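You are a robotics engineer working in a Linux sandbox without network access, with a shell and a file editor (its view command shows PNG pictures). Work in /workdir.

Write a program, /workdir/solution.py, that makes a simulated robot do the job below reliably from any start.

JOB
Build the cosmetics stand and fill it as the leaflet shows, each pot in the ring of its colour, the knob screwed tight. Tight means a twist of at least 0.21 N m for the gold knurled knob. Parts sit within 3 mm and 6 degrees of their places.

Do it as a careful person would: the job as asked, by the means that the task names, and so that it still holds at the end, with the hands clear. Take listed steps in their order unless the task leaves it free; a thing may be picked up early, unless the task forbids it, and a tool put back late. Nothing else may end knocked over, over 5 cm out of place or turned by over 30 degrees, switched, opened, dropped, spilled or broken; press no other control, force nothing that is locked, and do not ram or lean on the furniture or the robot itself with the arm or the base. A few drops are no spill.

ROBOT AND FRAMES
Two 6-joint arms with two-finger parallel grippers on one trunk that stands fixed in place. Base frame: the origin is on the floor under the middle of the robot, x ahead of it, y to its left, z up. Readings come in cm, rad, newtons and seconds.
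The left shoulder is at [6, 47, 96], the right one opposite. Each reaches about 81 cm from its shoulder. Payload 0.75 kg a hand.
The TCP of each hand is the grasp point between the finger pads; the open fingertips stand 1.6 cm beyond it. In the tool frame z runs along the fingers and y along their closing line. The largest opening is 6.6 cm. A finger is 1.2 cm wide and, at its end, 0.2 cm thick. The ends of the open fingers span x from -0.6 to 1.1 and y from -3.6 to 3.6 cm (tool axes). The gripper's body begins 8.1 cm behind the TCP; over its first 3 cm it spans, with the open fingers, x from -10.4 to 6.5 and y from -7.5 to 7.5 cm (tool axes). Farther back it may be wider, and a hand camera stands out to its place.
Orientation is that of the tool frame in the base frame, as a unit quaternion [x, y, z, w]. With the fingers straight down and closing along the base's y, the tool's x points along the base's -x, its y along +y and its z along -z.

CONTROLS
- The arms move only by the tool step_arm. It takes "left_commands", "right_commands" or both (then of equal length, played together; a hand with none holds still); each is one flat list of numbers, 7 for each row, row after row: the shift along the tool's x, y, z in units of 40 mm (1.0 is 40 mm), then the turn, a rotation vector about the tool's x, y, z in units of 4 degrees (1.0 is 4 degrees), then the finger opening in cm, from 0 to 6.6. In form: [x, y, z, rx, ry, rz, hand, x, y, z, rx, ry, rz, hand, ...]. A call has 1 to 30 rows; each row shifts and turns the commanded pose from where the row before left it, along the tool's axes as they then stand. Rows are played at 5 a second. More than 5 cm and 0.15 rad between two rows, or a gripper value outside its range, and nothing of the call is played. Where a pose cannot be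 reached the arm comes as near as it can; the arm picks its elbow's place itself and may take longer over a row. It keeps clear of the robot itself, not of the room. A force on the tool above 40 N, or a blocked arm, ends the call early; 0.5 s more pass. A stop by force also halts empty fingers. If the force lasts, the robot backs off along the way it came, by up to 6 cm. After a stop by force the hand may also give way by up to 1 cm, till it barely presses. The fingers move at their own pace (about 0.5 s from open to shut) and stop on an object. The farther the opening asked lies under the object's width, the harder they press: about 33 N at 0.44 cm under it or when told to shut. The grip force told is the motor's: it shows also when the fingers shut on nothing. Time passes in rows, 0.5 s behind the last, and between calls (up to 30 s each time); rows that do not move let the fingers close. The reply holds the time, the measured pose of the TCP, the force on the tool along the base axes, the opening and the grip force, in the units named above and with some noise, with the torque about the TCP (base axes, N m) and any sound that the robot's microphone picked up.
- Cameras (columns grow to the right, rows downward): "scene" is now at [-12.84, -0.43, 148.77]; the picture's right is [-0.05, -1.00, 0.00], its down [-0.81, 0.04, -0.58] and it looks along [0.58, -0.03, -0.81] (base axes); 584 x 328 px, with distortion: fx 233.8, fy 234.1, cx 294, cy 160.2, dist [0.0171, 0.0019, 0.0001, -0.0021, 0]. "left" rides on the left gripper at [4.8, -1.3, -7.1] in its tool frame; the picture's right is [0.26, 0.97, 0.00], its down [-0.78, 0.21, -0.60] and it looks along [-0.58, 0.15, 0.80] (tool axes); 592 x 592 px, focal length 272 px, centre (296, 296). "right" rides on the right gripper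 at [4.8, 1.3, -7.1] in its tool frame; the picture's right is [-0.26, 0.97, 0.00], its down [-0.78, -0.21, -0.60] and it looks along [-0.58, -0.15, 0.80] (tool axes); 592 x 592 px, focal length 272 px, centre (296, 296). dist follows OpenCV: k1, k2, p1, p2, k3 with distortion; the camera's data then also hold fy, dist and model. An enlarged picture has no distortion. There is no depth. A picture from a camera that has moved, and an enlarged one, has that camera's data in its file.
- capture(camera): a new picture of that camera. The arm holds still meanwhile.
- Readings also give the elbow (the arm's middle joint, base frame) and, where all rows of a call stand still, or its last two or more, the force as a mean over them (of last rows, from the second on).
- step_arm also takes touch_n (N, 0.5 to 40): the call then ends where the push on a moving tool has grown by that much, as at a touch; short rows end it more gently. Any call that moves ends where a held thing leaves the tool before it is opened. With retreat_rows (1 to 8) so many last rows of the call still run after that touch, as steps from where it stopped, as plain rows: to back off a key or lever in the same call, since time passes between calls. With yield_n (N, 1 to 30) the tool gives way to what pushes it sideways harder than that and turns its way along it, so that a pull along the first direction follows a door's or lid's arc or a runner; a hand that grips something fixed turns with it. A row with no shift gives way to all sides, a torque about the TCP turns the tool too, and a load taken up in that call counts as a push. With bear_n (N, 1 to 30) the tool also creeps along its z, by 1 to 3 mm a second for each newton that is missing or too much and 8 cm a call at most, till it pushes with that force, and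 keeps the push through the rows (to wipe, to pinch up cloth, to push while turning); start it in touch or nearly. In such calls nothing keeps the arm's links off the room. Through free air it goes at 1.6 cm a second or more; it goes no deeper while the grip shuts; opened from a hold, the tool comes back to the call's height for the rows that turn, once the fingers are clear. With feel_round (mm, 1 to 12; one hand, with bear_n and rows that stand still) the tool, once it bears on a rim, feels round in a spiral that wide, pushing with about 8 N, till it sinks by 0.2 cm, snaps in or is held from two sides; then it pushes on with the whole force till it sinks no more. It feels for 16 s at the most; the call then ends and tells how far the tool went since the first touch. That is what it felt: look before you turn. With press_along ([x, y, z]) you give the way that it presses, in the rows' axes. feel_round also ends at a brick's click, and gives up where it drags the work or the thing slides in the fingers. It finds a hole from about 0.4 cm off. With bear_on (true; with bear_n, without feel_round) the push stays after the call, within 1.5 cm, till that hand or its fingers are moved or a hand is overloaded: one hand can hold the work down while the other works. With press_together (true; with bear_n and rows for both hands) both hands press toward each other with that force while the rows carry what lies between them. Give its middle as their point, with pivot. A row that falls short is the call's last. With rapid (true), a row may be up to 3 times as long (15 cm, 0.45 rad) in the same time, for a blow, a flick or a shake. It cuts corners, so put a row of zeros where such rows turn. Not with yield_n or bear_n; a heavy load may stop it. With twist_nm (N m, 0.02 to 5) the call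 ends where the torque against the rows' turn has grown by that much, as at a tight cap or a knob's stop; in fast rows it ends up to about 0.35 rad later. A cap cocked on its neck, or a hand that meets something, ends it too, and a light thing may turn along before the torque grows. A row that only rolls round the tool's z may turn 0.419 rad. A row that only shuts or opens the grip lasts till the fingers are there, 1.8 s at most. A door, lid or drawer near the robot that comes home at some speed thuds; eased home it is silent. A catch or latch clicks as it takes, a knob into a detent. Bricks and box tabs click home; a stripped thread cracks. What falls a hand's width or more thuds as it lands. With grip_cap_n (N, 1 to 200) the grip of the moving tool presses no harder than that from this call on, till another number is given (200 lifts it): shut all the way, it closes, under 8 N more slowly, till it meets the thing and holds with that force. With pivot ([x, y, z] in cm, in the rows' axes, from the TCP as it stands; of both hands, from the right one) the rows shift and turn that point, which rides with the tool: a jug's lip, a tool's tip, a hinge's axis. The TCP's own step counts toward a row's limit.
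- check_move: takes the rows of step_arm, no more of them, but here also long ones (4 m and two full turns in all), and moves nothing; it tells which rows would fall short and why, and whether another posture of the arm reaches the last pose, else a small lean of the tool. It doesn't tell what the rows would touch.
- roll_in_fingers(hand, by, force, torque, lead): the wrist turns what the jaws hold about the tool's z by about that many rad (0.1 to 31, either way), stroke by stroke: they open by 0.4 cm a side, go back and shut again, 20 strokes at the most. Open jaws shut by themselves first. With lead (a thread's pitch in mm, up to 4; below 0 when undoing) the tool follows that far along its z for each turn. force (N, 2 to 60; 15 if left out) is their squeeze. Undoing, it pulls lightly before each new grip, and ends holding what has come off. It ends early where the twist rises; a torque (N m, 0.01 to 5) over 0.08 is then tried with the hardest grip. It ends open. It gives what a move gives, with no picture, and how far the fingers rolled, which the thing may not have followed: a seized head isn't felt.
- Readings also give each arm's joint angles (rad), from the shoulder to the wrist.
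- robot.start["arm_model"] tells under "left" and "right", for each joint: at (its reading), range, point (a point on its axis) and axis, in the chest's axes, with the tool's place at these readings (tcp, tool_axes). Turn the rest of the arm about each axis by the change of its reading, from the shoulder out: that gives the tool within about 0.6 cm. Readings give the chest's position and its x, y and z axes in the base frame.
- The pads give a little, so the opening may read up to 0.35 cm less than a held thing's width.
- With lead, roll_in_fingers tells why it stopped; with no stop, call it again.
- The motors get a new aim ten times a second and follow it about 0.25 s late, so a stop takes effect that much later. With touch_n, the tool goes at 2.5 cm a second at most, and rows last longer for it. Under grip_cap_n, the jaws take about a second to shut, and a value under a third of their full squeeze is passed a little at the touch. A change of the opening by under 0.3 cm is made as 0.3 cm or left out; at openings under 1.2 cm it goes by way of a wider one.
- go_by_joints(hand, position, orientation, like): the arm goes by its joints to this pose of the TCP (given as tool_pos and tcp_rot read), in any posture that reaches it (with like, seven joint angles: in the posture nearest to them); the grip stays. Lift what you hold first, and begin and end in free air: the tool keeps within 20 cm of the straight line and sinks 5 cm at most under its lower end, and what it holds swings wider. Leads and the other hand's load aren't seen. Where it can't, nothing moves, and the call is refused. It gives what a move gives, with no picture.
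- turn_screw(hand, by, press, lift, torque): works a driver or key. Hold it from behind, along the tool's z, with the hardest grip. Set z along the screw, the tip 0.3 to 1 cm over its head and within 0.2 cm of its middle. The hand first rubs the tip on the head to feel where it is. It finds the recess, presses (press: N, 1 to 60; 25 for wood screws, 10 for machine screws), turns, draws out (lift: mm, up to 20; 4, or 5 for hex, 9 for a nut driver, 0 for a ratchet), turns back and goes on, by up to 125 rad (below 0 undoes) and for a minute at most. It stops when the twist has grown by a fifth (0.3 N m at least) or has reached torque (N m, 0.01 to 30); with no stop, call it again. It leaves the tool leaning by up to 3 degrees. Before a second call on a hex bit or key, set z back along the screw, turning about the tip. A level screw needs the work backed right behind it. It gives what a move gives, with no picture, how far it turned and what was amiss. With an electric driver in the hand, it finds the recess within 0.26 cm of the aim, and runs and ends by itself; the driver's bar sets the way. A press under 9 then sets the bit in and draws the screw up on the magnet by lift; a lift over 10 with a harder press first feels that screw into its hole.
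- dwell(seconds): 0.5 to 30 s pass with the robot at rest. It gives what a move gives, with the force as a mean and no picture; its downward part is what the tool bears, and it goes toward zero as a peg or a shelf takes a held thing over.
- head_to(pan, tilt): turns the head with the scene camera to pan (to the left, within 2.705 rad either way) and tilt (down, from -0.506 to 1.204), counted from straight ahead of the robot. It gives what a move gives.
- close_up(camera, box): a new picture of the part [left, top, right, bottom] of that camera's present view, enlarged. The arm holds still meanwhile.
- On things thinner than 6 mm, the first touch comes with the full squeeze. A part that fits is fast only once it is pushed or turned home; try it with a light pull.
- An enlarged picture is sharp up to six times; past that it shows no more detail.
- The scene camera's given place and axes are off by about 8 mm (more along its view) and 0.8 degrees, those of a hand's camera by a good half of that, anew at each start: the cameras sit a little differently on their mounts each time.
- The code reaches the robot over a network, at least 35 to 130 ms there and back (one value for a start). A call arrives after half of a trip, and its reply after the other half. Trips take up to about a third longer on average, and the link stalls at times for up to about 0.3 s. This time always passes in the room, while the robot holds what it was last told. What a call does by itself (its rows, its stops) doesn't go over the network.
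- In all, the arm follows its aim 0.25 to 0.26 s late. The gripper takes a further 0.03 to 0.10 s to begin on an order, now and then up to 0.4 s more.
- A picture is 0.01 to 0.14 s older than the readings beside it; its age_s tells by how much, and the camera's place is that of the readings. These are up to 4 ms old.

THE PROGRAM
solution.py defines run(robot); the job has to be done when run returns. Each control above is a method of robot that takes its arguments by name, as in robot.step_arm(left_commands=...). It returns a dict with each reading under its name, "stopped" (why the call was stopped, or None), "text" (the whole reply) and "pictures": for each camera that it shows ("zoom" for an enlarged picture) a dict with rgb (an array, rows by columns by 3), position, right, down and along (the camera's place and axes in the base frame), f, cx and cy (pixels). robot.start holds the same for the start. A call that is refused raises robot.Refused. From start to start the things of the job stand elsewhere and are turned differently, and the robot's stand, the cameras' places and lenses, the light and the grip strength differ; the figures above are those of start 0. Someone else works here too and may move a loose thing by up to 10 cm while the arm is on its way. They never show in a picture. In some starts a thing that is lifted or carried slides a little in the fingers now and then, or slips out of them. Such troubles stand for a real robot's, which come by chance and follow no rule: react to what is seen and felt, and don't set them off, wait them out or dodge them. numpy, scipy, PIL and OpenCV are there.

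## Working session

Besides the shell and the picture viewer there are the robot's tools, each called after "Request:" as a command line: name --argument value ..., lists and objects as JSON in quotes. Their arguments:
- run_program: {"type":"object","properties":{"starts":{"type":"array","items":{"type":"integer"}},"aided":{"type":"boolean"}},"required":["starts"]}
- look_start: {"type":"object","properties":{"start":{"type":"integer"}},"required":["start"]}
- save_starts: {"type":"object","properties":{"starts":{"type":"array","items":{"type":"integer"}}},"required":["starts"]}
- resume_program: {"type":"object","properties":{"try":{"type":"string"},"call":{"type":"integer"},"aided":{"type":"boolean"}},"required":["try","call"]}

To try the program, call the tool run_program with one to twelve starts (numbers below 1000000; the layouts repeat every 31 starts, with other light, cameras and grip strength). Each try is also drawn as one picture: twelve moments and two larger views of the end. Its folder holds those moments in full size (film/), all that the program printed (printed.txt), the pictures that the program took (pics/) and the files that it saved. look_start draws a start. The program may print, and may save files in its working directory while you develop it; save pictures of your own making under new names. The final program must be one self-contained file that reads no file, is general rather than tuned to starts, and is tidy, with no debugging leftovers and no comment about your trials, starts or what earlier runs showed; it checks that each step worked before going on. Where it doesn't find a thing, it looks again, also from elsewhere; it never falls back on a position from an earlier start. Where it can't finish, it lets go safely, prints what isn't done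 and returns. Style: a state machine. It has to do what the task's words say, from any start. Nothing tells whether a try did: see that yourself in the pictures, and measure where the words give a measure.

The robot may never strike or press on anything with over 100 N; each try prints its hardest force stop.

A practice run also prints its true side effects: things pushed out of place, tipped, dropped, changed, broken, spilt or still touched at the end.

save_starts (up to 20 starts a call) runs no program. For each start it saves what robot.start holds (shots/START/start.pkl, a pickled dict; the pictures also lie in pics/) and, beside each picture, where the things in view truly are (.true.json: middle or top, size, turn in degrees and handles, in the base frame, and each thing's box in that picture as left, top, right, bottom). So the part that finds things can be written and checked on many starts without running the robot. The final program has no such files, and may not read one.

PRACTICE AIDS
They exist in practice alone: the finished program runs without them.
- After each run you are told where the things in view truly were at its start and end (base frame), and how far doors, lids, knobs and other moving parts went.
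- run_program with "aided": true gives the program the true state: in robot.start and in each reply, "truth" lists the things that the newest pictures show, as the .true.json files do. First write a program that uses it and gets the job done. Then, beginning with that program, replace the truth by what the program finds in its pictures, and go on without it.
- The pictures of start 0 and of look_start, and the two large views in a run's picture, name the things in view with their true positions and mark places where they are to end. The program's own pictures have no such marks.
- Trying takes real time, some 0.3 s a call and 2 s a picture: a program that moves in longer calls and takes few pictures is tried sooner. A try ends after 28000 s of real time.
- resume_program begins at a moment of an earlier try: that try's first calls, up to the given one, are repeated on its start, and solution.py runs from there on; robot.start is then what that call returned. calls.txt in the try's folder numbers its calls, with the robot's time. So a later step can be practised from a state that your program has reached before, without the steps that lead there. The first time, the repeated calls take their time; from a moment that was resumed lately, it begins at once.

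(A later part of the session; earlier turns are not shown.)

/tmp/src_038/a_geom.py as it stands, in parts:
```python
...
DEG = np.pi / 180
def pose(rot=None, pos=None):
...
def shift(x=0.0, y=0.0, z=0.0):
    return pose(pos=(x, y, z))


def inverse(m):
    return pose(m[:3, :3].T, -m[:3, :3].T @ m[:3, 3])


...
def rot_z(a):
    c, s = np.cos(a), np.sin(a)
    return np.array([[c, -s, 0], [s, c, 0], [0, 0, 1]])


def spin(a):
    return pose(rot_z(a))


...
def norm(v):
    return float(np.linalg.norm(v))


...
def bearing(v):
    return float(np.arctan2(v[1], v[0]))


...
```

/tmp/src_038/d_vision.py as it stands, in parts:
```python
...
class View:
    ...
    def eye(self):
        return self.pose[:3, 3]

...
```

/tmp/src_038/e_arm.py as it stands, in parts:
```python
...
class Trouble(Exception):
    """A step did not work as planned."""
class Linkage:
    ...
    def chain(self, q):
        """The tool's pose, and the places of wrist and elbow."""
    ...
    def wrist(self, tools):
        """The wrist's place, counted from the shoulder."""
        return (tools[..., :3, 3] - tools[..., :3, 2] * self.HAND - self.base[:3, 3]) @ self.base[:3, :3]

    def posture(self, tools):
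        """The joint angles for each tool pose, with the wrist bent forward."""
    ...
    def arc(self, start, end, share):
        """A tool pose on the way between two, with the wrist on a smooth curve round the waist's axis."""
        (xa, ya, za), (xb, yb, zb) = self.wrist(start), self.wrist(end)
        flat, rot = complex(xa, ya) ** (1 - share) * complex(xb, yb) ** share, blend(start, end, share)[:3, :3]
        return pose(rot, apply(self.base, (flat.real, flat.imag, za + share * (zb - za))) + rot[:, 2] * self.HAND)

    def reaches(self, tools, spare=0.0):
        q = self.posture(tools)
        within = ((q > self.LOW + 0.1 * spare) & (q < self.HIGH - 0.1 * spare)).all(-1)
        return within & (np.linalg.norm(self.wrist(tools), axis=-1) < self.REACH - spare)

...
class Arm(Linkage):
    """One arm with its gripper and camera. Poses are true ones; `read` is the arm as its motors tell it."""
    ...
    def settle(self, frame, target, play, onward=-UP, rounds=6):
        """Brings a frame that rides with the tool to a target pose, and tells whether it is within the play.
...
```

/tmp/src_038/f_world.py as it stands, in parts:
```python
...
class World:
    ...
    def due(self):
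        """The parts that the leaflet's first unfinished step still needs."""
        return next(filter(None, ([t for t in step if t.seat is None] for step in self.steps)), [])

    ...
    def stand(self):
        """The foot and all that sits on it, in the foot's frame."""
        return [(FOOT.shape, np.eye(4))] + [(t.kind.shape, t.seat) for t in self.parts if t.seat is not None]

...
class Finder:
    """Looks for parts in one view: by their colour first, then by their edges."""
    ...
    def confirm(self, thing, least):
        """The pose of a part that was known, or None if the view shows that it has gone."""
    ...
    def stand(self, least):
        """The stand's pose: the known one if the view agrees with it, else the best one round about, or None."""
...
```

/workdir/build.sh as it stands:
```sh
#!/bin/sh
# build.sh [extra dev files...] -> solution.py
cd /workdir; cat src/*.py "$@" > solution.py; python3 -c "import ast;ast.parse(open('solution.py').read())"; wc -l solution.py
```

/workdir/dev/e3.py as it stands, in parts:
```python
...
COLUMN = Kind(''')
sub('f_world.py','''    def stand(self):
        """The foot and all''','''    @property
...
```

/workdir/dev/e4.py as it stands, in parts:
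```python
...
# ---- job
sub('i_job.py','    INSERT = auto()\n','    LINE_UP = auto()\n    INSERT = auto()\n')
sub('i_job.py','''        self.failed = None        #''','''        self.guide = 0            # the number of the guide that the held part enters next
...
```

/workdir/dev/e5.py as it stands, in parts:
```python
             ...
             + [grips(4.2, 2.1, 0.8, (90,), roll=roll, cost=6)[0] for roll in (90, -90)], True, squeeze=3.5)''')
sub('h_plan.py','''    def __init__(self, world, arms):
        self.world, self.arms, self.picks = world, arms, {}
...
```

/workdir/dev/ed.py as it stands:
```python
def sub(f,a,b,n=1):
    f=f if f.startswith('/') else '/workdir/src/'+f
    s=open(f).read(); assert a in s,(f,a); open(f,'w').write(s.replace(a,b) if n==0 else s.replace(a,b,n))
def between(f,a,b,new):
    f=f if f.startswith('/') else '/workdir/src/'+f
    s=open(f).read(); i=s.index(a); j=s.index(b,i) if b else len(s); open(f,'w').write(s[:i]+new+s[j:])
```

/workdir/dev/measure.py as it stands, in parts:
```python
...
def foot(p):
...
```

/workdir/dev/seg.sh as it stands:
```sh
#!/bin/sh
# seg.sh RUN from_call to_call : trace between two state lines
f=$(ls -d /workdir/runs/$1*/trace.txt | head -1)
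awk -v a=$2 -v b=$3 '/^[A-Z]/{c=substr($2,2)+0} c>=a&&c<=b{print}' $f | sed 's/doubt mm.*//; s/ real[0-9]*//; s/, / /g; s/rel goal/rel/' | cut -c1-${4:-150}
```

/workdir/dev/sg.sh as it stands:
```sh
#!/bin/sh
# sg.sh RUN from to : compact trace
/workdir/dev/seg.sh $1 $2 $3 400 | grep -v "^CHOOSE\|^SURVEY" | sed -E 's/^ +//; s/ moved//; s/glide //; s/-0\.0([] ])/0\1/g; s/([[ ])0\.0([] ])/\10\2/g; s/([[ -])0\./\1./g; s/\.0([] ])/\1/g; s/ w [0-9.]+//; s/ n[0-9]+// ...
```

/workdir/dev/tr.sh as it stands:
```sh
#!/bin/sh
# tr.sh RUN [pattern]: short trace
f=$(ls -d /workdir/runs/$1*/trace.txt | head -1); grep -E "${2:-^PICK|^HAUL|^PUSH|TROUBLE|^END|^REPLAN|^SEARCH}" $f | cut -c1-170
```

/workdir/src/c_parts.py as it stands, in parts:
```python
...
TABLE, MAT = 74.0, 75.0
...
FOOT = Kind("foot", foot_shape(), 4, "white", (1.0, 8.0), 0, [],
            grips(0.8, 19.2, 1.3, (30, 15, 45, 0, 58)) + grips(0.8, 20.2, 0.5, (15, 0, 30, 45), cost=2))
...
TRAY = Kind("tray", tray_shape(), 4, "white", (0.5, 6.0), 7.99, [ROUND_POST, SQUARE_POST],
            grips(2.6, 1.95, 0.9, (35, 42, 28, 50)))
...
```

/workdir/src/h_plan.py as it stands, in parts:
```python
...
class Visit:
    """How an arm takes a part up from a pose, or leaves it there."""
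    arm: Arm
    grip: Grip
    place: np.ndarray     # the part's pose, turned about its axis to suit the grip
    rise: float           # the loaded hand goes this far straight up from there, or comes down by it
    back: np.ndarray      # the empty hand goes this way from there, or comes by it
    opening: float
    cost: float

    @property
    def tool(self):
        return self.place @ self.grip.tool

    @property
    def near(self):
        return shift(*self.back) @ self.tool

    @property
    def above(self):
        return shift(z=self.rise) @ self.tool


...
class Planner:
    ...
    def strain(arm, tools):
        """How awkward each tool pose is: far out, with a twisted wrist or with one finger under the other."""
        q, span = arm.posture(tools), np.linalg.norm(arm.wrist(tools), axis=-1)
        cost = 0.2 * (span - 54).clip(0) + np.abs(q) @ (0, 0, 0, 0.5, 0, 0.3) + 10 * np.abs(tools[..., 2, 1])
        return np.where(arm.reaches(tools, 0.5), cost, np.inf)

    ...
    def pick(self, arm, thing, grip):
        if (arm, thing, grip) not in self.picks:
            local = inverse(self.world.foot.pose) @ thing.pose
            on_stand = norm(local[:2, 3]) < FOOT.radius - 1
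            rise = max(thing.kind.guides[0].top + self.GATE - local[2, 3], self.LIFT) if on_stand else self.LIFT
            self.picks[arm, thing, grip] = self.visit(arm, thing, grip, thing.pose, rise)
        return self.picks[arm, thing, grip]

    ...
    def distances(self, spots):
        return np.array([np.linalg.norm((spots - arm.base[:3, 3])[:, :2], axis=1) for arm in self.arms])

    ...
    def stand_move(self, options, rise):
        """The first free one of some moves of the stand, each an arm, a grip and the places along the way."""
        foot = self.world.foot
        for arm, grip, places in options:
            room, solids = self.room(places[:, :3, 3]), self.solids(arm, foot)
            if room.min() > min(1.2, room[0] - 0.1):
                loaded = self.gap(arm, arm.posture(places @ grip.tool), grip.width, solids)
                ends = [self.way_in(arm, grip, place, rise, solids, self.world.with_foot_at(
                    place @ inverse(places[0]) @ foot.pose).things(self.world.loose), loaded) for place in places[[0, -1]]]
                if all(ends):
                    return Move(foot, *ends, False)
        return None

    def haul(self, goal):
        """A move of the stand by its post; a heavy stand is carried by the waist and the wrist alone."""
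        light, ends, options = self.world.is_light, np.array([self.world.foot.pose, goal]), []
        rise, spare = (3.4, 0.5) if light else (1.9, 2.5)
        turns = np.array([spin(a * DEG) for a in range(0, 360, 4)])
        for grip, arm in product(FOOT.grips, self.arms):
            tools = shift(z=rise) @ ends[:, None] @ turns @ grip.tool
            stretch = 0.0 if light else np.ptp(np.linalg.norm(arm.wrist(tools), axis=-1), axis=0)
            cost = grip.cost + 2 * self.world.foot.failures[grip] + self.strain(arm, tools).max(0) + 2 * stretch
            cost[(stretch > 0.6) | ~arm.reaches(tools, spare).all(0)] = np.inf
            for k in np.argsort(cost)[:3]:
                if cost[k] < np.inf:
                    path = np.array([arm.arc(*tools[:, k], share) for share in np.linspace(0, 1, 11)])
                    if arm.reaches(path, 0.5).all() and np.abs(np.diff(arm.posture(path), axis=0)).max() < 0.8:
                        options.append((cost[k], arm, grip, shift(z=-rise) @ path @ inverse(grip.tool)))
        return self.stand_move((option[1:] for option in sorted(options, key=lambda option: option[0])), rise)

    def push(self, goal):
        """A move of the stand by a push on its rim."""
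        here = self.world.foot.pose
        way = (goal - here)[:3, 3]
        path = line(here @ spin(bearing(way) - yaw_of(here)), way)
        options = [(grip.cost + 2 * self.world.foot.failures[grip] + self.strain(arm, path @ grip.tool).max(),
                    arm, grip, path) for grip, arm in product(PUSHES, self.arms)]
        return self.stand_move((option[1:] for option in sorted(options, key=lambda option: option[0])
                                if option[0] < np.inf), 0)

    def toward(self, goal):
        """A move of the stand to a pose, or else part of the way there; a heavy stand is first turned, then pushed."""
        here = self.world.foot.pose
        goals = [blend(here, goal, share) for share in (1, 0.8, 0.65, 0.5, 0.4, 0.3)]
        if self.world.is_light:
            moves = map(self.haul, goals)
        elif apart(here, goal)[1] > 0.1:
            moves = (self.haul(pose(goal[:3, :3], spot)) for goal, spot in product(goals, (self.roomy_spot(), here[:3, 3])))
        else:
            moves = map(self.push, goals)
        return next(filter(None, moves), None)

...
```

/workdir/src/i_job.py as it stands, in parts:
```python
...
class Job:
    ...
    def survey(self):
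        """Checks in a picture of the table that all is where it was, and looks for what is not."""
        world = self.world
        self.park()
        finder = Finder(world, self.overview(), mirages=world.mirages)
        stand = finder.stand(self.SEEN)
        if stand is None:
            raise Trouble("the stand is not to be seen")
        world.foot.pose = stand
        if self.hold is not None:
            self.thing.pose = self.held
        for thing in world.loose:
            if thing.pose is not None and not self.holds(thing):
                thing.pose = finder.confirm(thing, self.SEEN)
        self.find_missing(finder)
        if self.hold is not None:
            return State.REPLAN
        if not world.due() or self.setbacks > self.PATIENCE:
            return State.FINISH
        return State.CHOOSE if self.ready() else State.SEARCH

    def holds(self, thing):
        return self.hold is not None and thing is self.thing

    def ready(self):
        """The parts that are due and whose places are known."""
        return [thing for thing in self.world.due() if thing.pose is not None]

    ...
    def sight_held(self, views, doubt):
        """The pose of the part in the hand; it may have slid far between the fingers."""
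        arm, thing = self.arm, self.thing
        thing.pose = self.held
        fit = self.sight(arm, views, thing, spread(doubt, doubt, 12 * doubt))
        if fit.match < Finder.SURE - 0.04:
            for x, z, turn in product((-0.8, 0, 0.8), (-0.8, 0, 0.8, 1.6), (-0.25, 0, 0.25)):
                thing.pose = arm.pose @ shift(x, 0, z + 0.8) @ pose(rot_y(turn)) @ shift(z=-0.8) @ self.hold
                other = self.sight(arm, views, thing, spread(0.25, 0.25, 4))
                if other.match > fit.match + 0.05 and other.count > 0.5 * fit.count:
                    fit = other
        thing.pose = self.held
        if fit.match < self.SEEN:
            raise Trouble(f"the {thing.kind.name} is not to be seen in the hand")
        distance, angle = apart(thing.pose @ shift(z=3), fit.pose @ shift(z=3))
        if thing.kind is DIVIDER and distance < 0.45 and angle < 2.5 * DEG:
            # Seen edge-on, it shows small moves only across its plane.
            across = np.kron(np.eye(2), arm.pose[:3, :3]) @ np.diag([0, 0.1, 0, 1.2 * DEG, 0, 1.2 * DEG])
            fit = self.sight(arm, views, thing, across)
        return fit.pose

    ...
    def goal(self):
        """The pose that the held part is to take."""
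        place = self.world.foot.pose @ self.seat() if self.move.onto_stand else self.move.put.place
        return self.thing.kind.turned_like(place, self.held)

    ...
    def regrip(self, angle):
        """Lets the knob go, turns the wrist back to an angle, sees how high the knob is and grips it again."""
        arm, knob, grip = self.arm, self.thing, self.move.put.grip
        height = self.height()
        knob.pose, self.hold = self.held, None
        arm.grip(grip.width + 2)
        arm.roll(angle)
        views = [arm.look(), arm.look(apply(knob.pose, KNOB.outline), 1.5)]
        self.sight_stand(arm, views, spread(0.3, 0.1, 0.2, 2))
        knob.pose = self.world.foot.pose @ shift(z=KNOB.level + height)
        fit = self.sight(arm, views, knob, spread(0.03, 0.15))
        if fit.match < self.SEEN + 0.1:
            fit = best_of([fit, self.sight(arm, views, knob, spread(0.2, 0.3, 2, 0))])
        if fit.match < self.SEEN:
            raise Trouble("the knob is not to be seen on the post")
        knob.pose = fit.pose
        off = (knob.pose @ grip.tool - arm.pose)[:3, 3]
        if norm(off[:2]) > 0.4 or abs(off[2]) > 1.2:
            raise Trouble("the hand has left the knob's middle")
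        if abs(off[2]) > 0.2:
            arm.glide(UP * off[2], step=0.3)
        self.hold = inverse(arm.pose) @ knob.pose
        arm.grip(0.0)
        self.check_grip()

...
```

```bash
cd /workdir/dev && python3 - <<'E'
from ed import *
sub('i_job.py',"if fit.match < Finder.SURE - 0.04:","if fit.match < self.SEEN + 0.13:")
sub('i_job.py',"        arm.grip(grip.width + 2)\n","        arm.grip(Arm.OPEN)\n")
sub('i_job.py',"""        if norm(off[:2]) > 0.4 or abs(off[2]) > 1.2:
            raise Trouble("the hand has left the knob's middle")
        if abs(off[2]) > 0.2:
""","""        if norm(off) > 1.4:
            raise Trouble("the hand has left the knob's middle")
        if norm(off[:2]) > 0.25:
            arm.settle(np.eye(4), shift(*off) @ arm.pose, (0.15, 0.15, 0.25), rounds=3)
        elif abs(off[2]) > 0.2:
""")
# riders
sub('f_world.py','''    @property
    def is_light(self):''','''    @property
    def strays(self):
        """The loose parts that have come to rest on the stand."""
        return [t for t in self.loose if t.pose is not None and norm((t.pose - self.foot.pose)[:2, 3]) < FOOT.radius - 1]

    @property
    def is_light(self):''')
sub('h_plan.py',"""            local = inverse(self.world.foot.pose) @ thing.pose
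            on_stand = norm(local[:2, 3]) < FOOT.radius - 1
            rise = max(thing.kind.guides[0].top + self.GATE - local[2, 3], self.LIFT) if on_stand else self.LIFT
""","""            clear = MAT + thing.kind.guides[0].top + self.GATE - thing.pose[2, 3]
            rise = max(clear, self.LIFT) if thing in self.world.strays else self.LIFT
""")
sub('h_plan.py',"""        foot = self.world.foot
        for arm, grip, places in options:""","""        foot = self.world.foot
        for arm, grip, places in [] if self.world.strays else options:""")
sub('i_job.py','''        """The parts that are due and whose places are known."""
        return [thing for thing in self.world.due() if thing.pose is not None]''','''        """The parts that are due and whose places are known; those astray on the stand come first."""
        known = [thing for thing in self.world.due() if thing.pose is not None]
        return [thing for thing in known if thing in self.world.strays] or known''')
sub('i_job.py','''        world.foot.pose = stand
        if self.hold is not None:
            self.thing.pose = self.held
        for thing in world.loose:
            if thing.pose is not None and not self.holds(thing):
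                thing.pose = finder.confirm(thing, self.SEEN)
''','''        strays, moved = world.strays, stand @ inverse(world.foot.pose)
        world.foot.pose = stand
        for thing in world.loose:
            if self.holds(thing):
                thing.pose = self.held
            elif thing in strays:
                thing.pose = moved @ thing.pose
            elif thing.pose is not None:
                thing.pose = finder.confirm(thing, self.SEEN)
''')
# hauls
between('h_plan.py','    def haul(self','    def push(self','''    def haul(self, goal, lifters=()):
        """A move of the stand by its post; an arm that is not a lifter carries it by its waist and its wrist alone."""
        ends, options = np.array([self.world.foot.pose, goal]), []
        rise, spare = (3.4, 0.5) if self.world.is_light else (1.9, 2.5)
        turns = np.array([spin(a * DEG) for a in range(0, 360, 4)])
        for grip, arm in product(FOOT.grips, self.arms):
            tools = shift(z=rise) @ ends[:, None] @ turns @ grip.tool
            stretch = 0.0 if arm in lifters else np.ptp(np.linalg.norm(arm.wrist(tools), axis=-1), axis=0)
            cost = grip.cost + 2 * self.world.foot.failures[grip] + self.strain(arm, tools).max(0) + 2 * stretch
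            cost[(stretch > 0.6) | ~arm.reaches(tools, spare).all(0)] = np.inf
            for k in np.argsort(cost)[:3]:
                if cost[k] < np.inf:
                    path = np.array([arm.arc(*tools[:, k], share) for share in np.linspace(0, 1, 11)])
                    if arm.reaches(path, 0.5).all() and np.abs(np.diff(arm.posture(path), axis=0)).max() < 0.8:
                        options.append((cost[k], arm, grip, shift(z=-rise) @ path @ inverse(grip.tool)))
        return self.stand_move((option[1:] for option in sorted(options, key=lambda option: option[0])), rise)

    def swings(self, goal):
        """The poses on the way to a goal to which a turn of one arm's waist brings the stand."""
        here = self.world.foot.pose[:3, 3]
        for share, arm in product((1, 0.6), self.arms):
            waist = arm.base[:3, 3]
            spot = waist + rot_z(share * (bearing(goal[:3, 3] - waist) - bearing(here - waist))) @ (here - waist)
            if norm(spot - goal[:3, 3]) < norm(here - goal[:3, 3]) - 1:
                yield pose(goal[:3, :3], spot)

''')
sub('h_plan.py','''            moves = map(self.haul, goals)
''','''            far = self.distances(here[None, :3, 3])[:, 0]
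            lifters = [arm for arm, distance in zip(self.arms, far) if distance < 70 - 2.5 * self.world.load]
            moves = chain((self.haul(goal, lifters) for goal in chain(goals, self.swings(goal))),
                          (self.haul(goal, self.arms) for goal in goals if len(lifters) < 2))
''')
sub('f_world.py','''    @property
    def is_light(self):
        """Whether the stand is still light enough for a shoulder to lift."""
        return len(self.parts) - len(self.loose) <= 3
''','''    @property
    def load(self):
        return len(self.parts) - len(self.loose)

    @property
    def is_light(self):
        """Whether the stand is still light enough for a shoulder to lift, if it is not too far out."""
        return self.load <= 3
''')
E
(V=1 python3 sim.py 10 8 13 | cut -c1-330) & (V=1 python3 sim.py 2 4 15 | cut -c1-330); wait
```

```text
10 26s 30 HAULl45(52,-0 +0) col:l57/2.8 yel:r30/2.8 HAULl45(49,-2 +0) HAULr30(47,-0 +0) blu:r30/1.7 ASIDE-pur:r90/7.0 ASIDE-pur:r75/6.8 pur:r30/0.7 ASIDE-gre:r30/6.5 gre:l30/2.1 div:r40/1.6 div:r40/1.7 HAULl45(47,-0 +90) div:r40/1.9 HAULr45(47,-0 +90) div:r40/2.4 tra:l35/5.0 lip:r35/0.6 lip:r35/0.6 lip:r35/1.1 HAULr45(47,-0 -60)
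8 22s 27 HAULl45(52,-0 +0) col:l57/2.8 yel:r30/3.1 HAULl45(49,-2 +0) HAULr30(47,-0 +0) blu:r30/0.3 gre:r30/1.8 HAULr45(47,-0 -90)[5s] pur:r30/2.2 div:r40/1.6 div:r40/1.7 HAULr45(47,-0 +90) div:r40/1.9 HAULl45(47,-0 +90) div:r40/2.4 tra:l35/5.3 lip:r35/0.2 lip:r35/0.6 lip:r35/1.1 lip:l45/2.3 spa:l45/1.6 dis:l28/4.8 was:l30/4.9 PU
13 22s 26 HAULl30(46,3 +0) col:l57/2.5 yel:l30/1.7 gre:l42/2.0 HAULl30(43,1 +0) pur:r30/0.6 blu:r30/1.7 div:r40/1.7 div:r40/1.8 HAULl30(43,1 -97) div:r40/2.2 PUSHr30(43,4 +0) HAULl30(43,4 -60) div:r40/4.6 tra:l35/4.1 lip:r35/0.3 lip:r35/0.9 lip:r35/1.3 HAULl30(43,4 +60) lip:r35/1.7 spa:r55/5.0 dis:l20/4.1 was:l20/3.5 PUSHl40(43,
2 22s 25 HAULl30(43,1 +0) col:l57/2.4 yel:l30/1.5 HAULl30(37,-0 +0) blu:r30/1.8 pur:r30/1.8 ASIDE-gre:r42/3.6 gre:l30/1.8 div:r40/1.9 div:r40/2.1 HAULl30(37,-0 -120) HAULl30(37,-0 -30) div:r40/2.0 div:r32/2.1 tra:l35/3.8 lip:r35/0.7 lip:r35/1.2 lip:r35/1.5 lip:r75/9.8 spa:l35/1.2 dis:l28/4.1 was:l20/3.5 PUSHl40(37,-11 +0) ASIDE-
4 29s 25 HAULl30(40,3 +0) col:l57/2.5 yel:r30/1.9 HAULr30(37,-0 +0) pur:r30/1.7 blu:r30/1.8 HAULr15(37,-1 -60)[8s] gre:r30/2.1 div:r40/1.9 div:r32/2.1 HAULl30(37,-1 +120) div:r32/3.0 HAULl30(37,-1 -30) div:r32/2.1 tra:l35/4.0 lip:r35/0.7 lip:r25/0.8 lip:r35/1.2 lip:r55/8.6 spa:r35/1.0 dis:l28/4.1 was:l20/3.6 PUSHl40(39,-11 +0) A
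15 28s 25 HAULl30(37,5 +0) col:r57/4.5 yel:l30/1.1 HAULr30(35,1 +0) pur:r30/1.8 HAULl30(35,1 -30)[8s] gre:r30/3.5 ASIDE-blu:r90/7.0 blu:r52/4.2 div:r32/3.0 HAULl30(35,1 +30) div:r32/2.2 div:r32/3.0 HAULl15(35,1 +90) div:r32/3.0 tra:l35/4.5 lip:r25/0.8 lip:r35/1.0 lip:r35/1.2 lip:r35/3.5 spa:l35/0.9 dis:l20/4.1 was:l20/3.6 PUSHr4
```

```bash
cd /workdir && ls runs/038_start41/snap | sed -n '/07[01]/p' && cat > dev/opt.py <<'E'
OPT=dict(resume='/workdir/runs/038_start41/snap/0715_LINE_UP.pk', stop=lambda j,s: s.name=='PICK' and j.thing.kind is TRAY)
E
./build.sh dev/hooks.py
```

```text
0070_CHOOSE.pk
0070_HAUL.pk
0704_CHOOSE.pk
0704_PICK.pk
0714_CARRY.pk
0715_LINE_UP.pk
1070_SURVEY.pk
2676 solution.py
```

Request:
resume_program --try "038_start41" --call 715

```text
start 41: the program ran to its end; ended at 1756 s after 456 calls; force stops 2, the hardest at 40 N; side effects: none; picture: runs/041_start41/film.png
truly, at the start (base frame, cm): cream stand foot middle [58.0, 5.8, 85.3], turned -90.0 degrees; grooved cream column middle [37.0, 8.8, 77.5], turned 29.0 degrees; small green pot middle [46.7, -37.6, 76.0], turned -178.0 degrees; pink divider middle [65.0, -9.2, 78.0], turned 0.0 degrees; red lipstick middle [53.7, -40.1, 77.6], turned -112.0 degrees; small blue pot middle [70.0, -38.9, 76.1], turned 58.0 degrees; pink divider middle [65.0, -13.2, 78.0], turned 0.0 degrees; red lipstick middle [62.6, -33.0, 78.6], turned 75.0 degrees; small yellow pot middle [39.0, 1.6, 76.1], turned -5.0 degrees; pink divider middle [65.0, -17.2, 78.0], turned 0.0 degrees; red lipstick middle [60.7, -28.7, 78.6], turned -45.0 degrees; small purple pot middle [54.9, -36.6, 76.0], turned -2.0 degrees; pink divider middle [65.0, -21.2, 78.0], turned 0.0 degrees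; red lipstick middle [45.3, -25.0, 78.6], turned 102.0 degrees; cream lipstick tray middle [72.8, 38.8, 76.2], turned -5.0 degrees; gold spacer middle [42.5, 15.8, 78.3], turned -177.0 degrees
truly, at the end (base frame, cm): cream stand foot middle [53.3, 1.4, 85.3], turned 12.0 degrees; grooved cream column middle [53.3, 1.4, 79.5], turned 104.0 degrees; small green pot middle [56.4, 6.1, 78.1], turned 7.0 degrees; pink divider middle [48.1, 0.3, 79.0], turned 11.0 degrees; red lipstick middle [53.7, -40.1, 77.6], turned -112.0 degrees; small blue pot middle [48.5, 4.5, 78.1], turned -33.0 degrees; pink divider middle [54.4, -3.6, 79.0], turned 101.0 degrees; red lipstick middle [62.6, -33.0, 78.6], turned 75.0 degrees; small yellow pot middle [50.2, -3.4, 78.1], turned 112.0 degrees; pink divider middle [52.2, 6.6, 79.0], turned -79.0 degrees; red lipstick middle [60.7, -28.7, 78.6], turned -45.0 degrees; small purple pot middle [58.1, -1.7, 78.1], turned -138.0 degrees; pink divider middle [58.6, 2.6, 79.0], turned -169.0 degrees; red lipstick middle [45.3, -24.9, 78.6], turned 102.0 degrees; cream lipstick tray middle [72.9, 38.8, 76.2], turned -5.0 degrees; gold spacer middle [42.5, 15.8, 78.3], turned -177.0 degrees
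haul: the right arm stopped: stopped in row 10 (right hand): the force on the tool passed its limit at 40 N (the readings are from after the stop); the commanded pose is now the measured one
haul: the right arm stopped: stopped in row 7 (right hand): the force on the tool passed its limit at 40 N (the readings are from after the stop); the commanded pose is now the measured one
haul: the left arm stopped: stopped in row 8 (left hand): the held thing left the tool; the commanded pose is now the measured one
line_up: the stand is not where it was
insert: the divider does not go in
line_up: the stand is not where it was
not done: 1 x tray, 4 x lipstick, 1 x spacer, 1 x dish, 1 x washer, 1 x knob
```

```bash
cd /workdir && dev/tr.sh 041 '^PICK|^HAUL|^PUSH|TROUBLE|^END|^REPLAN|^SEARCH|^LINE_UP| feel| steer' | cut -c1-170
```

```text
LINE_UP c715 t1060 real2 
   feel c750 t1120 rel goal [-0.06, -0.15, 0.05] [0.3, -3.4, -0.5] F [-1.0, -4.0, 1.0]  | stopped in row 2 (right hand): it sank and bears again, or is held from two side
HAUL c763 t1129 real130 HAUL r58 to (50,-0) +90
   steer c774 miss [3.24, 2.31, -0.73] [62.4, 4.4, 39.8] dq [-0.089, 0.001, 0.016, 0.113, -0.306, -0.267] F [-2.0, -4.0, -4.0]
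  TROUBLE the right arm stopped: stopped in row 10 (right hand): the force on the tool passed its limit at 40 N (the readings are from after the stop); the commanded pose
HAUL c787 t1162 real179 HAUL r58 to (53,-1) +75
   steer c800 miss [1.6, 1.11, 0.03] [57.6, 4.5, 36.0] dq [-0.048, -0.0, -0.002, 0.076, -0.146, -0.143] F [1.0, -1.0, -2.0]
  TROUBLE the right arm stopped: stopped in row 7 (right hand): the force on the tool passed its limit at 40 N (the readings are from after the stop); the commanded pose 
HAUL c813 t1202 real235 HAUL r45 to (53,-2) +60
   steer c823 miss [0.42, 0.03, -0.7] [0.1, 0.3, -0.7] dq [-0.248, -0.001, 0.044, 1.151, -0.045, -1.781] F [23.0, 18.0, -8.0]
PICK c835 t1240 real279 divider r40 cost 2.5 from [65.2, -15.1, 75.0] lean 0
LINE_UP c846 t1260 real298 
   feel c862 t1286 rel goal [0.34, -0.22, 0.09] [-0.2, -3.4, 0.5] F [-0.0, -2.0, 2.0]  | stopped in row 2 (right hand): it sank and bears again, or is held from two sides
PUSH c875 t1296 real391 HAUL r40 to (54,1) +0
HAUL c897 t1328 real428 HAUL l45 to (54,1) +72
   steer c907 miss [2.03, -1.3, 0.51] [42.1, 1.2, 40.5] dq [-0.065, -0.003, -0.004, 0.17, -0.176, -0.341] F [-8.0, 6.0, -2.0]
  TROUBLE the left arm stopped: stopped in row 8 (left hand): the held thing left the tool; the commanded pose is now the measured one
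HAUL c921 t1360 real469 HAUL l45 to (54,0) +59
   steer c931 miss [0.1, -0.07, -1.82] [-0.1, 1.2, -0.3] dq [-0.261, -0.007, 0.078, 1.157, -0.098, -1.766] F [19.0, -23.0, -11.0]
HAUL c943 t1396 real507 HAUL l45 to (54,0) +30
   steer c954 miss [0.37, -0.28, -0.75] [-0.2, 0.1, -0.8] dq [-0.146, -0.005, 0.058, 0.753, -0.102, -1.091] F [21.0, -22.0, -11.0]
PICK c966 t1427 real545 divider r40 cost 2.2 from [65.3, -11.0, 75.0] lean 0
LINE_UP c979 t1450 real567 
   feel c1009 t1499 rel goal [0.38, -0.06, 0.17] [0.2, -5.2, 1.0] F [-0.0, 0.0, 1.0]  | stopped in row 2 (right hand): it sank and bears again, or is held from two sides;
LINE_UP c1013 t1505 real676 
  TROUBLE the stand is not where it was
REPLAN c1025 t1514 real691 
LINE_UP c1026 t1520 real695 
   feel c1048 t1567 rel goal [0.31, 0.56, 0.76] [1.0, -2.0, 1.5] F [5.0, 11.0, 6.0]  | stops so far: 5, the hardest at 40 N
LINE_UP c1050 t1572 real802 
REPLAN c1052 t1572 real804 
LINE_UP c1053 t1575 real807 
   feel c1080 t1629 rel goal [0.1, 0.99, 0.76] [1.4, -2.1, 2.7] F [8.0, 11.0, 5.0]  | stops so far: 5, the hardest at 40 N
  TROUBLE the divider does not go in
REPLAN c1092 t1641 real922 
PICK c1110 t1662 real955 divider r50 cost 5.8 from [65.5, -11.1, 74.9] lean 0
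LINE_UP c1121 t1682 real975 
  TROUBLE the stand is not where it was
REPLAN c1141 t1705 real1008 
LINE_UP c1142 t1710 real1013 
   feel c1158 t1743 rel goal [0.08, -0.37, -0.25] [-0.2, -3.9, -0.5] F [-2.0, -2.0, 1.0]  | stopped in row 2 (right hand): it sank and bears again, or is held from two si
PICK c1171 t1755 real1108 tray l42 cost 5.6 from [73.3, 36.9, 74.9] lean 7
END c1171 t1755 real1108
```

```bash
cd /workdir && dev/sg.sh 041 715 787 135 | grep -v "column m"; echo ...;  dev/sg.sh 041 846 921 135 | grep -v "column m"
```

```text
LINE_UP c715 t1060 
fit001 divider m0.78 [.25 -.05 -.19] [.9 .3 -.1] 
fit002 divider m0.67 [0 -.01 0] [.5 0 -.1] 
fit003 foot m0.58 [-.1 .09 .04] [-.9 -.1 -1] 
settle False 6 [-.06 -.1 -.08] [0 .1 -.1]
fit005 divider m0.69 [.06 0 .04] [.1 .1 .2] 
fit006 divider m0.64 [0 0 0] [0  0] 
fit007 foot m0.58 [.06 -.04 -.01] [.2 .3 .3] 
settle False 6 [-.01 .03 .03] [0 -.1 0]
fit009 divider m0.71 [.07 0 .02] [.1 -.1 .2] 
fit010 divider m0.63 [0 0 0] [0  0] 
fit011 foot m0.64 [0 .04 -.01] [.2 .1 .1] 
settle False 6 [-.09 .13 .13] [-.1 .1 0]
fit013 divider m0.68 [.07 0 .03] [0 -.1 .2] 
fit014 divider m0.63 [0 0 0] [0 0 0] 
fit015 foot m0.66 [-.01 -.04 -.01] [0  0] 
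INSERT c741 t1096 
c742 [0  -2] got [.03 .29 -1.43] F [2 2 6] rel [.02 .14 6.43] [.4 -.5 -.3]
c743 [0  -.58] got [-.03 .01 -.66] F [1 2 5] rel [-.02 .17 5.76] [.5 -.4 -.2]
fit017 divider m0.73 [.06 -.01 .04] [0 -.3 0] 
fit018 divider m0.64 [0 -.01 0] [-.1 0 -.2] 
fit019 foot m0.61 [.04 .01 -.05] [.2 -.5 .4] 
c746 [.16 -.2 -3] got [-.1 -.1 -3.16] F [-2 -2 3] rel [-.08 .07 2.66] [0 .1 -2]
c747 [0  -1.22] got [.08 .03 -1.06] F [2 2 3] rel [.01 .11 1.61] [.2 0 -2.1]
c748 [0  -.17] got [-.01 .02 -.3] F [1 0 4] rel [0 .13 1.31] [.1 .1 -2]
c749 [0  -1.26] got [.13 .07 -.4] F [-4 -6 12] rel [.19 .21 .93] [.5 -.6 -2.2]
feel c750 t1120 rel [-.06 -.15 .05] [.3 -3.4 -.5] F [-1 -4 1]  | stopped in row 2 (right hand): it sank and bears again or is held from
fit021 divider m0.76 [.15 .02 -.03] [-.6 -.2 .9] 
fit022 divider m0.68 [0 .02 0] [-.4 0 .4] 
fit023 foot m0.67 [-.15 -.05 .01] [.1 .1 .7] 
RELEASE c752 t1120 
grip 2 -> 1.98 .2 tool [-.05 0 -.03]
c754 [-4.49 -.16 6.07] got [-4.13 -.31 5.42] F [5 15 -7] 
fit025 foot m0.67 [0 -.02 .01] [0 0 0] 
fit026 divider m0.94 [.38 -.05 -.2] [-.1 -1.5 -.4] 
fit027 divider m0.86 [-.01 -.01 -.02] [-.2 -.1 -.6] 
HAUL c763 t1129 HAUL r58 to (50,-0) +90
fit028 foot m0.83 [.11 -.01 -.02] [0 .1 -.1] 
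settle True 1 [-.11 .03 -.13] [0 .1 .2]
c767 [2.25 .05 -1.55] got [2.18 .07 -1.55] F [-8 -16 0] 
c768 [.58 0 -.32] got [.59 .01 -.41] F [-9 -16 0] 
c769 [.24 -.01 -.07] got [.21 .08 .02] F [-10 -16 1] 
grip 0 -> .76 32.9 tool [.07 -.05 -.02]
c771 [0  2.5] got [-.14 -.2 .04] F [-4 -8 -11] 
c772 [0  2.46] got [.02 0 1.05] F [0 1 -14] 
c773 [0  1.4] got [.07 -.09 .68] F [3 7 -16] 
steer c774 [3.24 2.31 -.73] [62.4 4.4 39.8] dq [-.089 .001 .016 .113 -.306 -.267] F [-2 -4 -4]
TROUBLE the right arm stopped: stopped in row 10 (right hand): the force on the tool passed its limit at 40 N (the readings are from af
RECOVER c774 t1151 
c777 [0  -.99] got [.09 -.03 -.64] F [1 2 0] 
c778 [0  -.4] got [.04 .05 -.02] F [-3 -5 0] 
grip 2.4000000000000004 -> 2.36 0 tool [.08 -.05 .04]
c780 [.19 -5.93 4.42] got [.15 -5.88 3.2] F [11 16 -2] 
HAUL c787 t1162 HAUL r58 to (53,-1) +75
fit029 foot m0.91 [.13 .04 -.01] [0 .1 -.2] 
settle True 2 [.09 0 .1] [-.4 -.2 0]
c792 [2.15 .26 -1.25] got [2.11 .31 -1.21] F [-10 -14 0] 
c793 [.54 .01 -.35] got [.67 -.14 -.36] F [-10 -13 0] 
c794 [.12 .18 -.15] got [.12 .22 -.12] F [-10 -14 1] 
grip 0 -> .8 33 tool [.07 .05 -.04]
c796 [0  2.5] got [-.18 -.25 .05] F [-1 -5 -10] 
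c797 [0  2.45] got [-.13 -.14 .53] F [2 4 -16] 
c798 [0  1.92] got [.03 0 .8] F [8 12 -19] 
c799 [0  1.12] got [.06 .08 .89] F [11 16 -19] 
steer c800 [1.6 1.11 .03] [57.6 4.5 36] dq [-.048 0 -.002 .076 -.146 -.143] F [1 -1 -2]
TROUBLE the right arm stopped: stopped in row 7 (right hand): the force on the tool passed its limit at 40 N (the readings are from aft
...
LINE_UP c846 t1260 
fit033 divider m0.75 [.22 -.02 -.16] [.4 -.3 0] 
fit034 divider m0.70 [0 .01 0] [.2 0 0] 
fit035 foot m0.68 [-.08 0 .07] [-.2 -.1 -.3] 
settle True 2 [-.05 0 .2] [.1 .1 -.2]
fit037 divider m0.66 [.07 .01 0] [.1 0 .2] 
fit038 divider m0.61 [0 .01 0] [0  .1] 
fit039 foot m0.75 [-.01 -.03 -.02] [0 -.3 .2] 
settle True 1 [0 .01 -.08] [0 -.1 -.4]
fit041 divider m0.70 [.06 0 .02] [.1 .2 .2] 
fit042 divider m0.66 [0 0 0] [0  0] 
fit043 foot m0.76 [.03 .01 .02] [0 -.1 0] 
INSERT c855 t1267 
c856 [0  -1.76] got [-.04 .13 -1.84] F [1 2 5] rel [-.15 .1 5.77] [0 .2 -.3]
fit045 divider m0.71 [.09 -.01 -.02] [.1 -.4 .1] 
fit046 divider m0.62 [0 -.01 0] [0 0 -.1] 
fit047 foot m0.73 [-.02 -.01 -.01] [0 0 -.1] 
c859 [.29 -.08 -3] got [.29 .04 -2.95] F [1 1 5] rel [.15 .12 2.81] [0 .1 -.7]
c860 [0  -1.37] got [.04 0 -1.36] F [0 1 5] rel [.17 .13 1.45] [.1 .3 -.9]
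c861 [0  -1.4] got [.11 .14 -.49] F [-4 -2 12] rel [.36 .29 .98] [.4 -.6 -.9]
feel c862 t1286 rel [.34 -.22 .09] [-.2 -3.4 .5] F [0 -2 2]  | stopped in row 2 (right hand): it sank and bears again or is held from t
fit049 divider m0.81 [.14 .03 -.03] [-.8 .1 1.1] 
fit050 divider m0.73 [0 .03 0] [-.7 0 .8] 
fit051 foot m0.74 [-.1 -.01 .01] [.2 .4 1.7] 
RELEASE c864 t1286 
grip 2 -> 1.98 0 tool [-.01 -.03 0]
c866 [-4.49 -.22 6.07] got [-4.2 -.37 5.29] F [7 14 -6] 
fit053 foot m0.72 [.01 -.02 -.01] [0 0 0] 
fit054 divider m0.91 [.45 -.04 -.15] [0 -.5 -.6] 
fit055 divider m0.80 [.04 -.02 -.01] [.1 0 -.8] 
PUSH c875 t1296 HAUL r40 to (54,1) +0
fit056 foot m0.75 [.01 .02 .01] [.1 .1 .7] 
grip 0 -> 0 25.5 tool [.15 -.06 -.01]
settle True 2 [0 -.08 .06] [-.1 .1 .2]
c881 [.08 1.63 -1.95] got [.07 1.76 -1.88] F [-10 -6 4] 
c882 [.05 .25 -.53] got [.11 .17 -.54] F [-9 -6 5] 
c883 [-.04 .27 -.22] got [.02 .28 -.17] F [-10 -6 5] 
c884 [.07 1.41 -.04] got [.46 .86 -.11] F [-12 -9 5] 
c885 [-.25 1.98 .07] got [.22 1.53 .01] F [-13 -10 4] 
c886 [-.33 1.88 .06] got [-.42 2.1 .2] F [-12 -10 4] 
c887 [-.2 -2.09 0] got [-.91 -.57 -.51] F [14 8 -5] 
c888 [-.14 -1.44 0] got [-.52 -1.17 -.02] F [13 9 -5] 
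c889 [-.49 -4.85 5.83] got [-.18 -5.61 5.19] F [12 7 -7] 
fit057 foot m0.67 [-.12 -.87 -.01] [0 0 .8] 
HAUL c897 t1328 HAUL l45 to (54,1) +72
fit058 foot m0.84 [-.03 .02 0] [0 0 -.8] 
settle True 1 [-.01 .03 .07] [-.1 -.1 .2]
c901 [.34 -1.75 -1.8] got [.28 -1.78 -1.7] F [-14 10 -1] 
c902 [.16 -.38 -.52] got [.19 -.37 -.47] F [-14 9 -2] 
c903 [.02 -.22 -.26] got [-.01 -.34 -.24] F [-15 10 -1] 
grip 0 -> .68 33.6 tool [.09 .04 0]
c905 [0  2.5] got [-.11 .1 .87] F [-18 12 -9] 
c906 [0  1.63] got [.02 -.03 1.11] F [-13 7 -11] 
steer c907 [2.03 -1.3 .51] [42.1 1.2 40.5] dq [-.065 -.003 -.004 .17 -.176 -.341] F [-8 6 -2]
TROUBLE the left arm stopped: stopped in row 8 (left hand): the held thing left the tool; the commanded pose is now the measured one
RECOVER c907 t1346 
c910 [0  -2.51] got [.11 -.09 -1.52] F [3 -1 5] 
c911 [0  -.4] got [.03 -.02 -.29] F [5 -4 6] 
c912 [0  -.4] got [.05 -.07 -.05] F [4 -4 9] 
grip 2.4000000000000004 -> 2.4 0 tool [-.02 .02 0]
c914 [-4.93 .51 5.65] got [-4.52 .63 3.45] F [14 -12 0] 
HAUL c921 t1360 HAUL l45 to (54,0) +59
fit059 foot m0.85 [.07 .07 .03] [-.1 0 .2] 
settle True 1 [-.1 -.01 .08] [-.1 -.3 .4]
c925 [.5 -1.63 -1.86] got [.45 -1.75 -1.86] F [-15 10 0] 
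c926 [.17 -.29 -.42] got [.1 -.21 -.48] F [-14 10 0] 
c927 [.14 -.29 -.15] got [.27 -.31 -.05] F [-15 11 -1] 
grip 0 -> .8 32.7 tool [-.03 -.09 -.02]
c929 [0  2.5] got [-.24 .17 .41] F [-15 10 -10] 
c930 [0  2.09] got [.17 -.14 1.97] F [-6 4 -10] 
steer c931 [.1 -.07 -1.82] [-.1 1.2 -.3] dq [-.261 -.007 .078 1.157 -.098 -1.766] F [19 -23 -11]
c932 [0  -.53] got [-.01 .1 .01] F [18 -21 -10] 
c933 [0  -.4] got [.03 -.09 .11] F [13 -16 -8] 
grip 2.4000000000000004 -> 2.38 0 tool [.17 -.14 1.34]
c935 [-4.79 1.26 5.65] got [-4.79 .92 6.08] F [12 -16 1] 
fit060 foot m0.84 [.36 -.22 .04] [0 0 -.1] 
```

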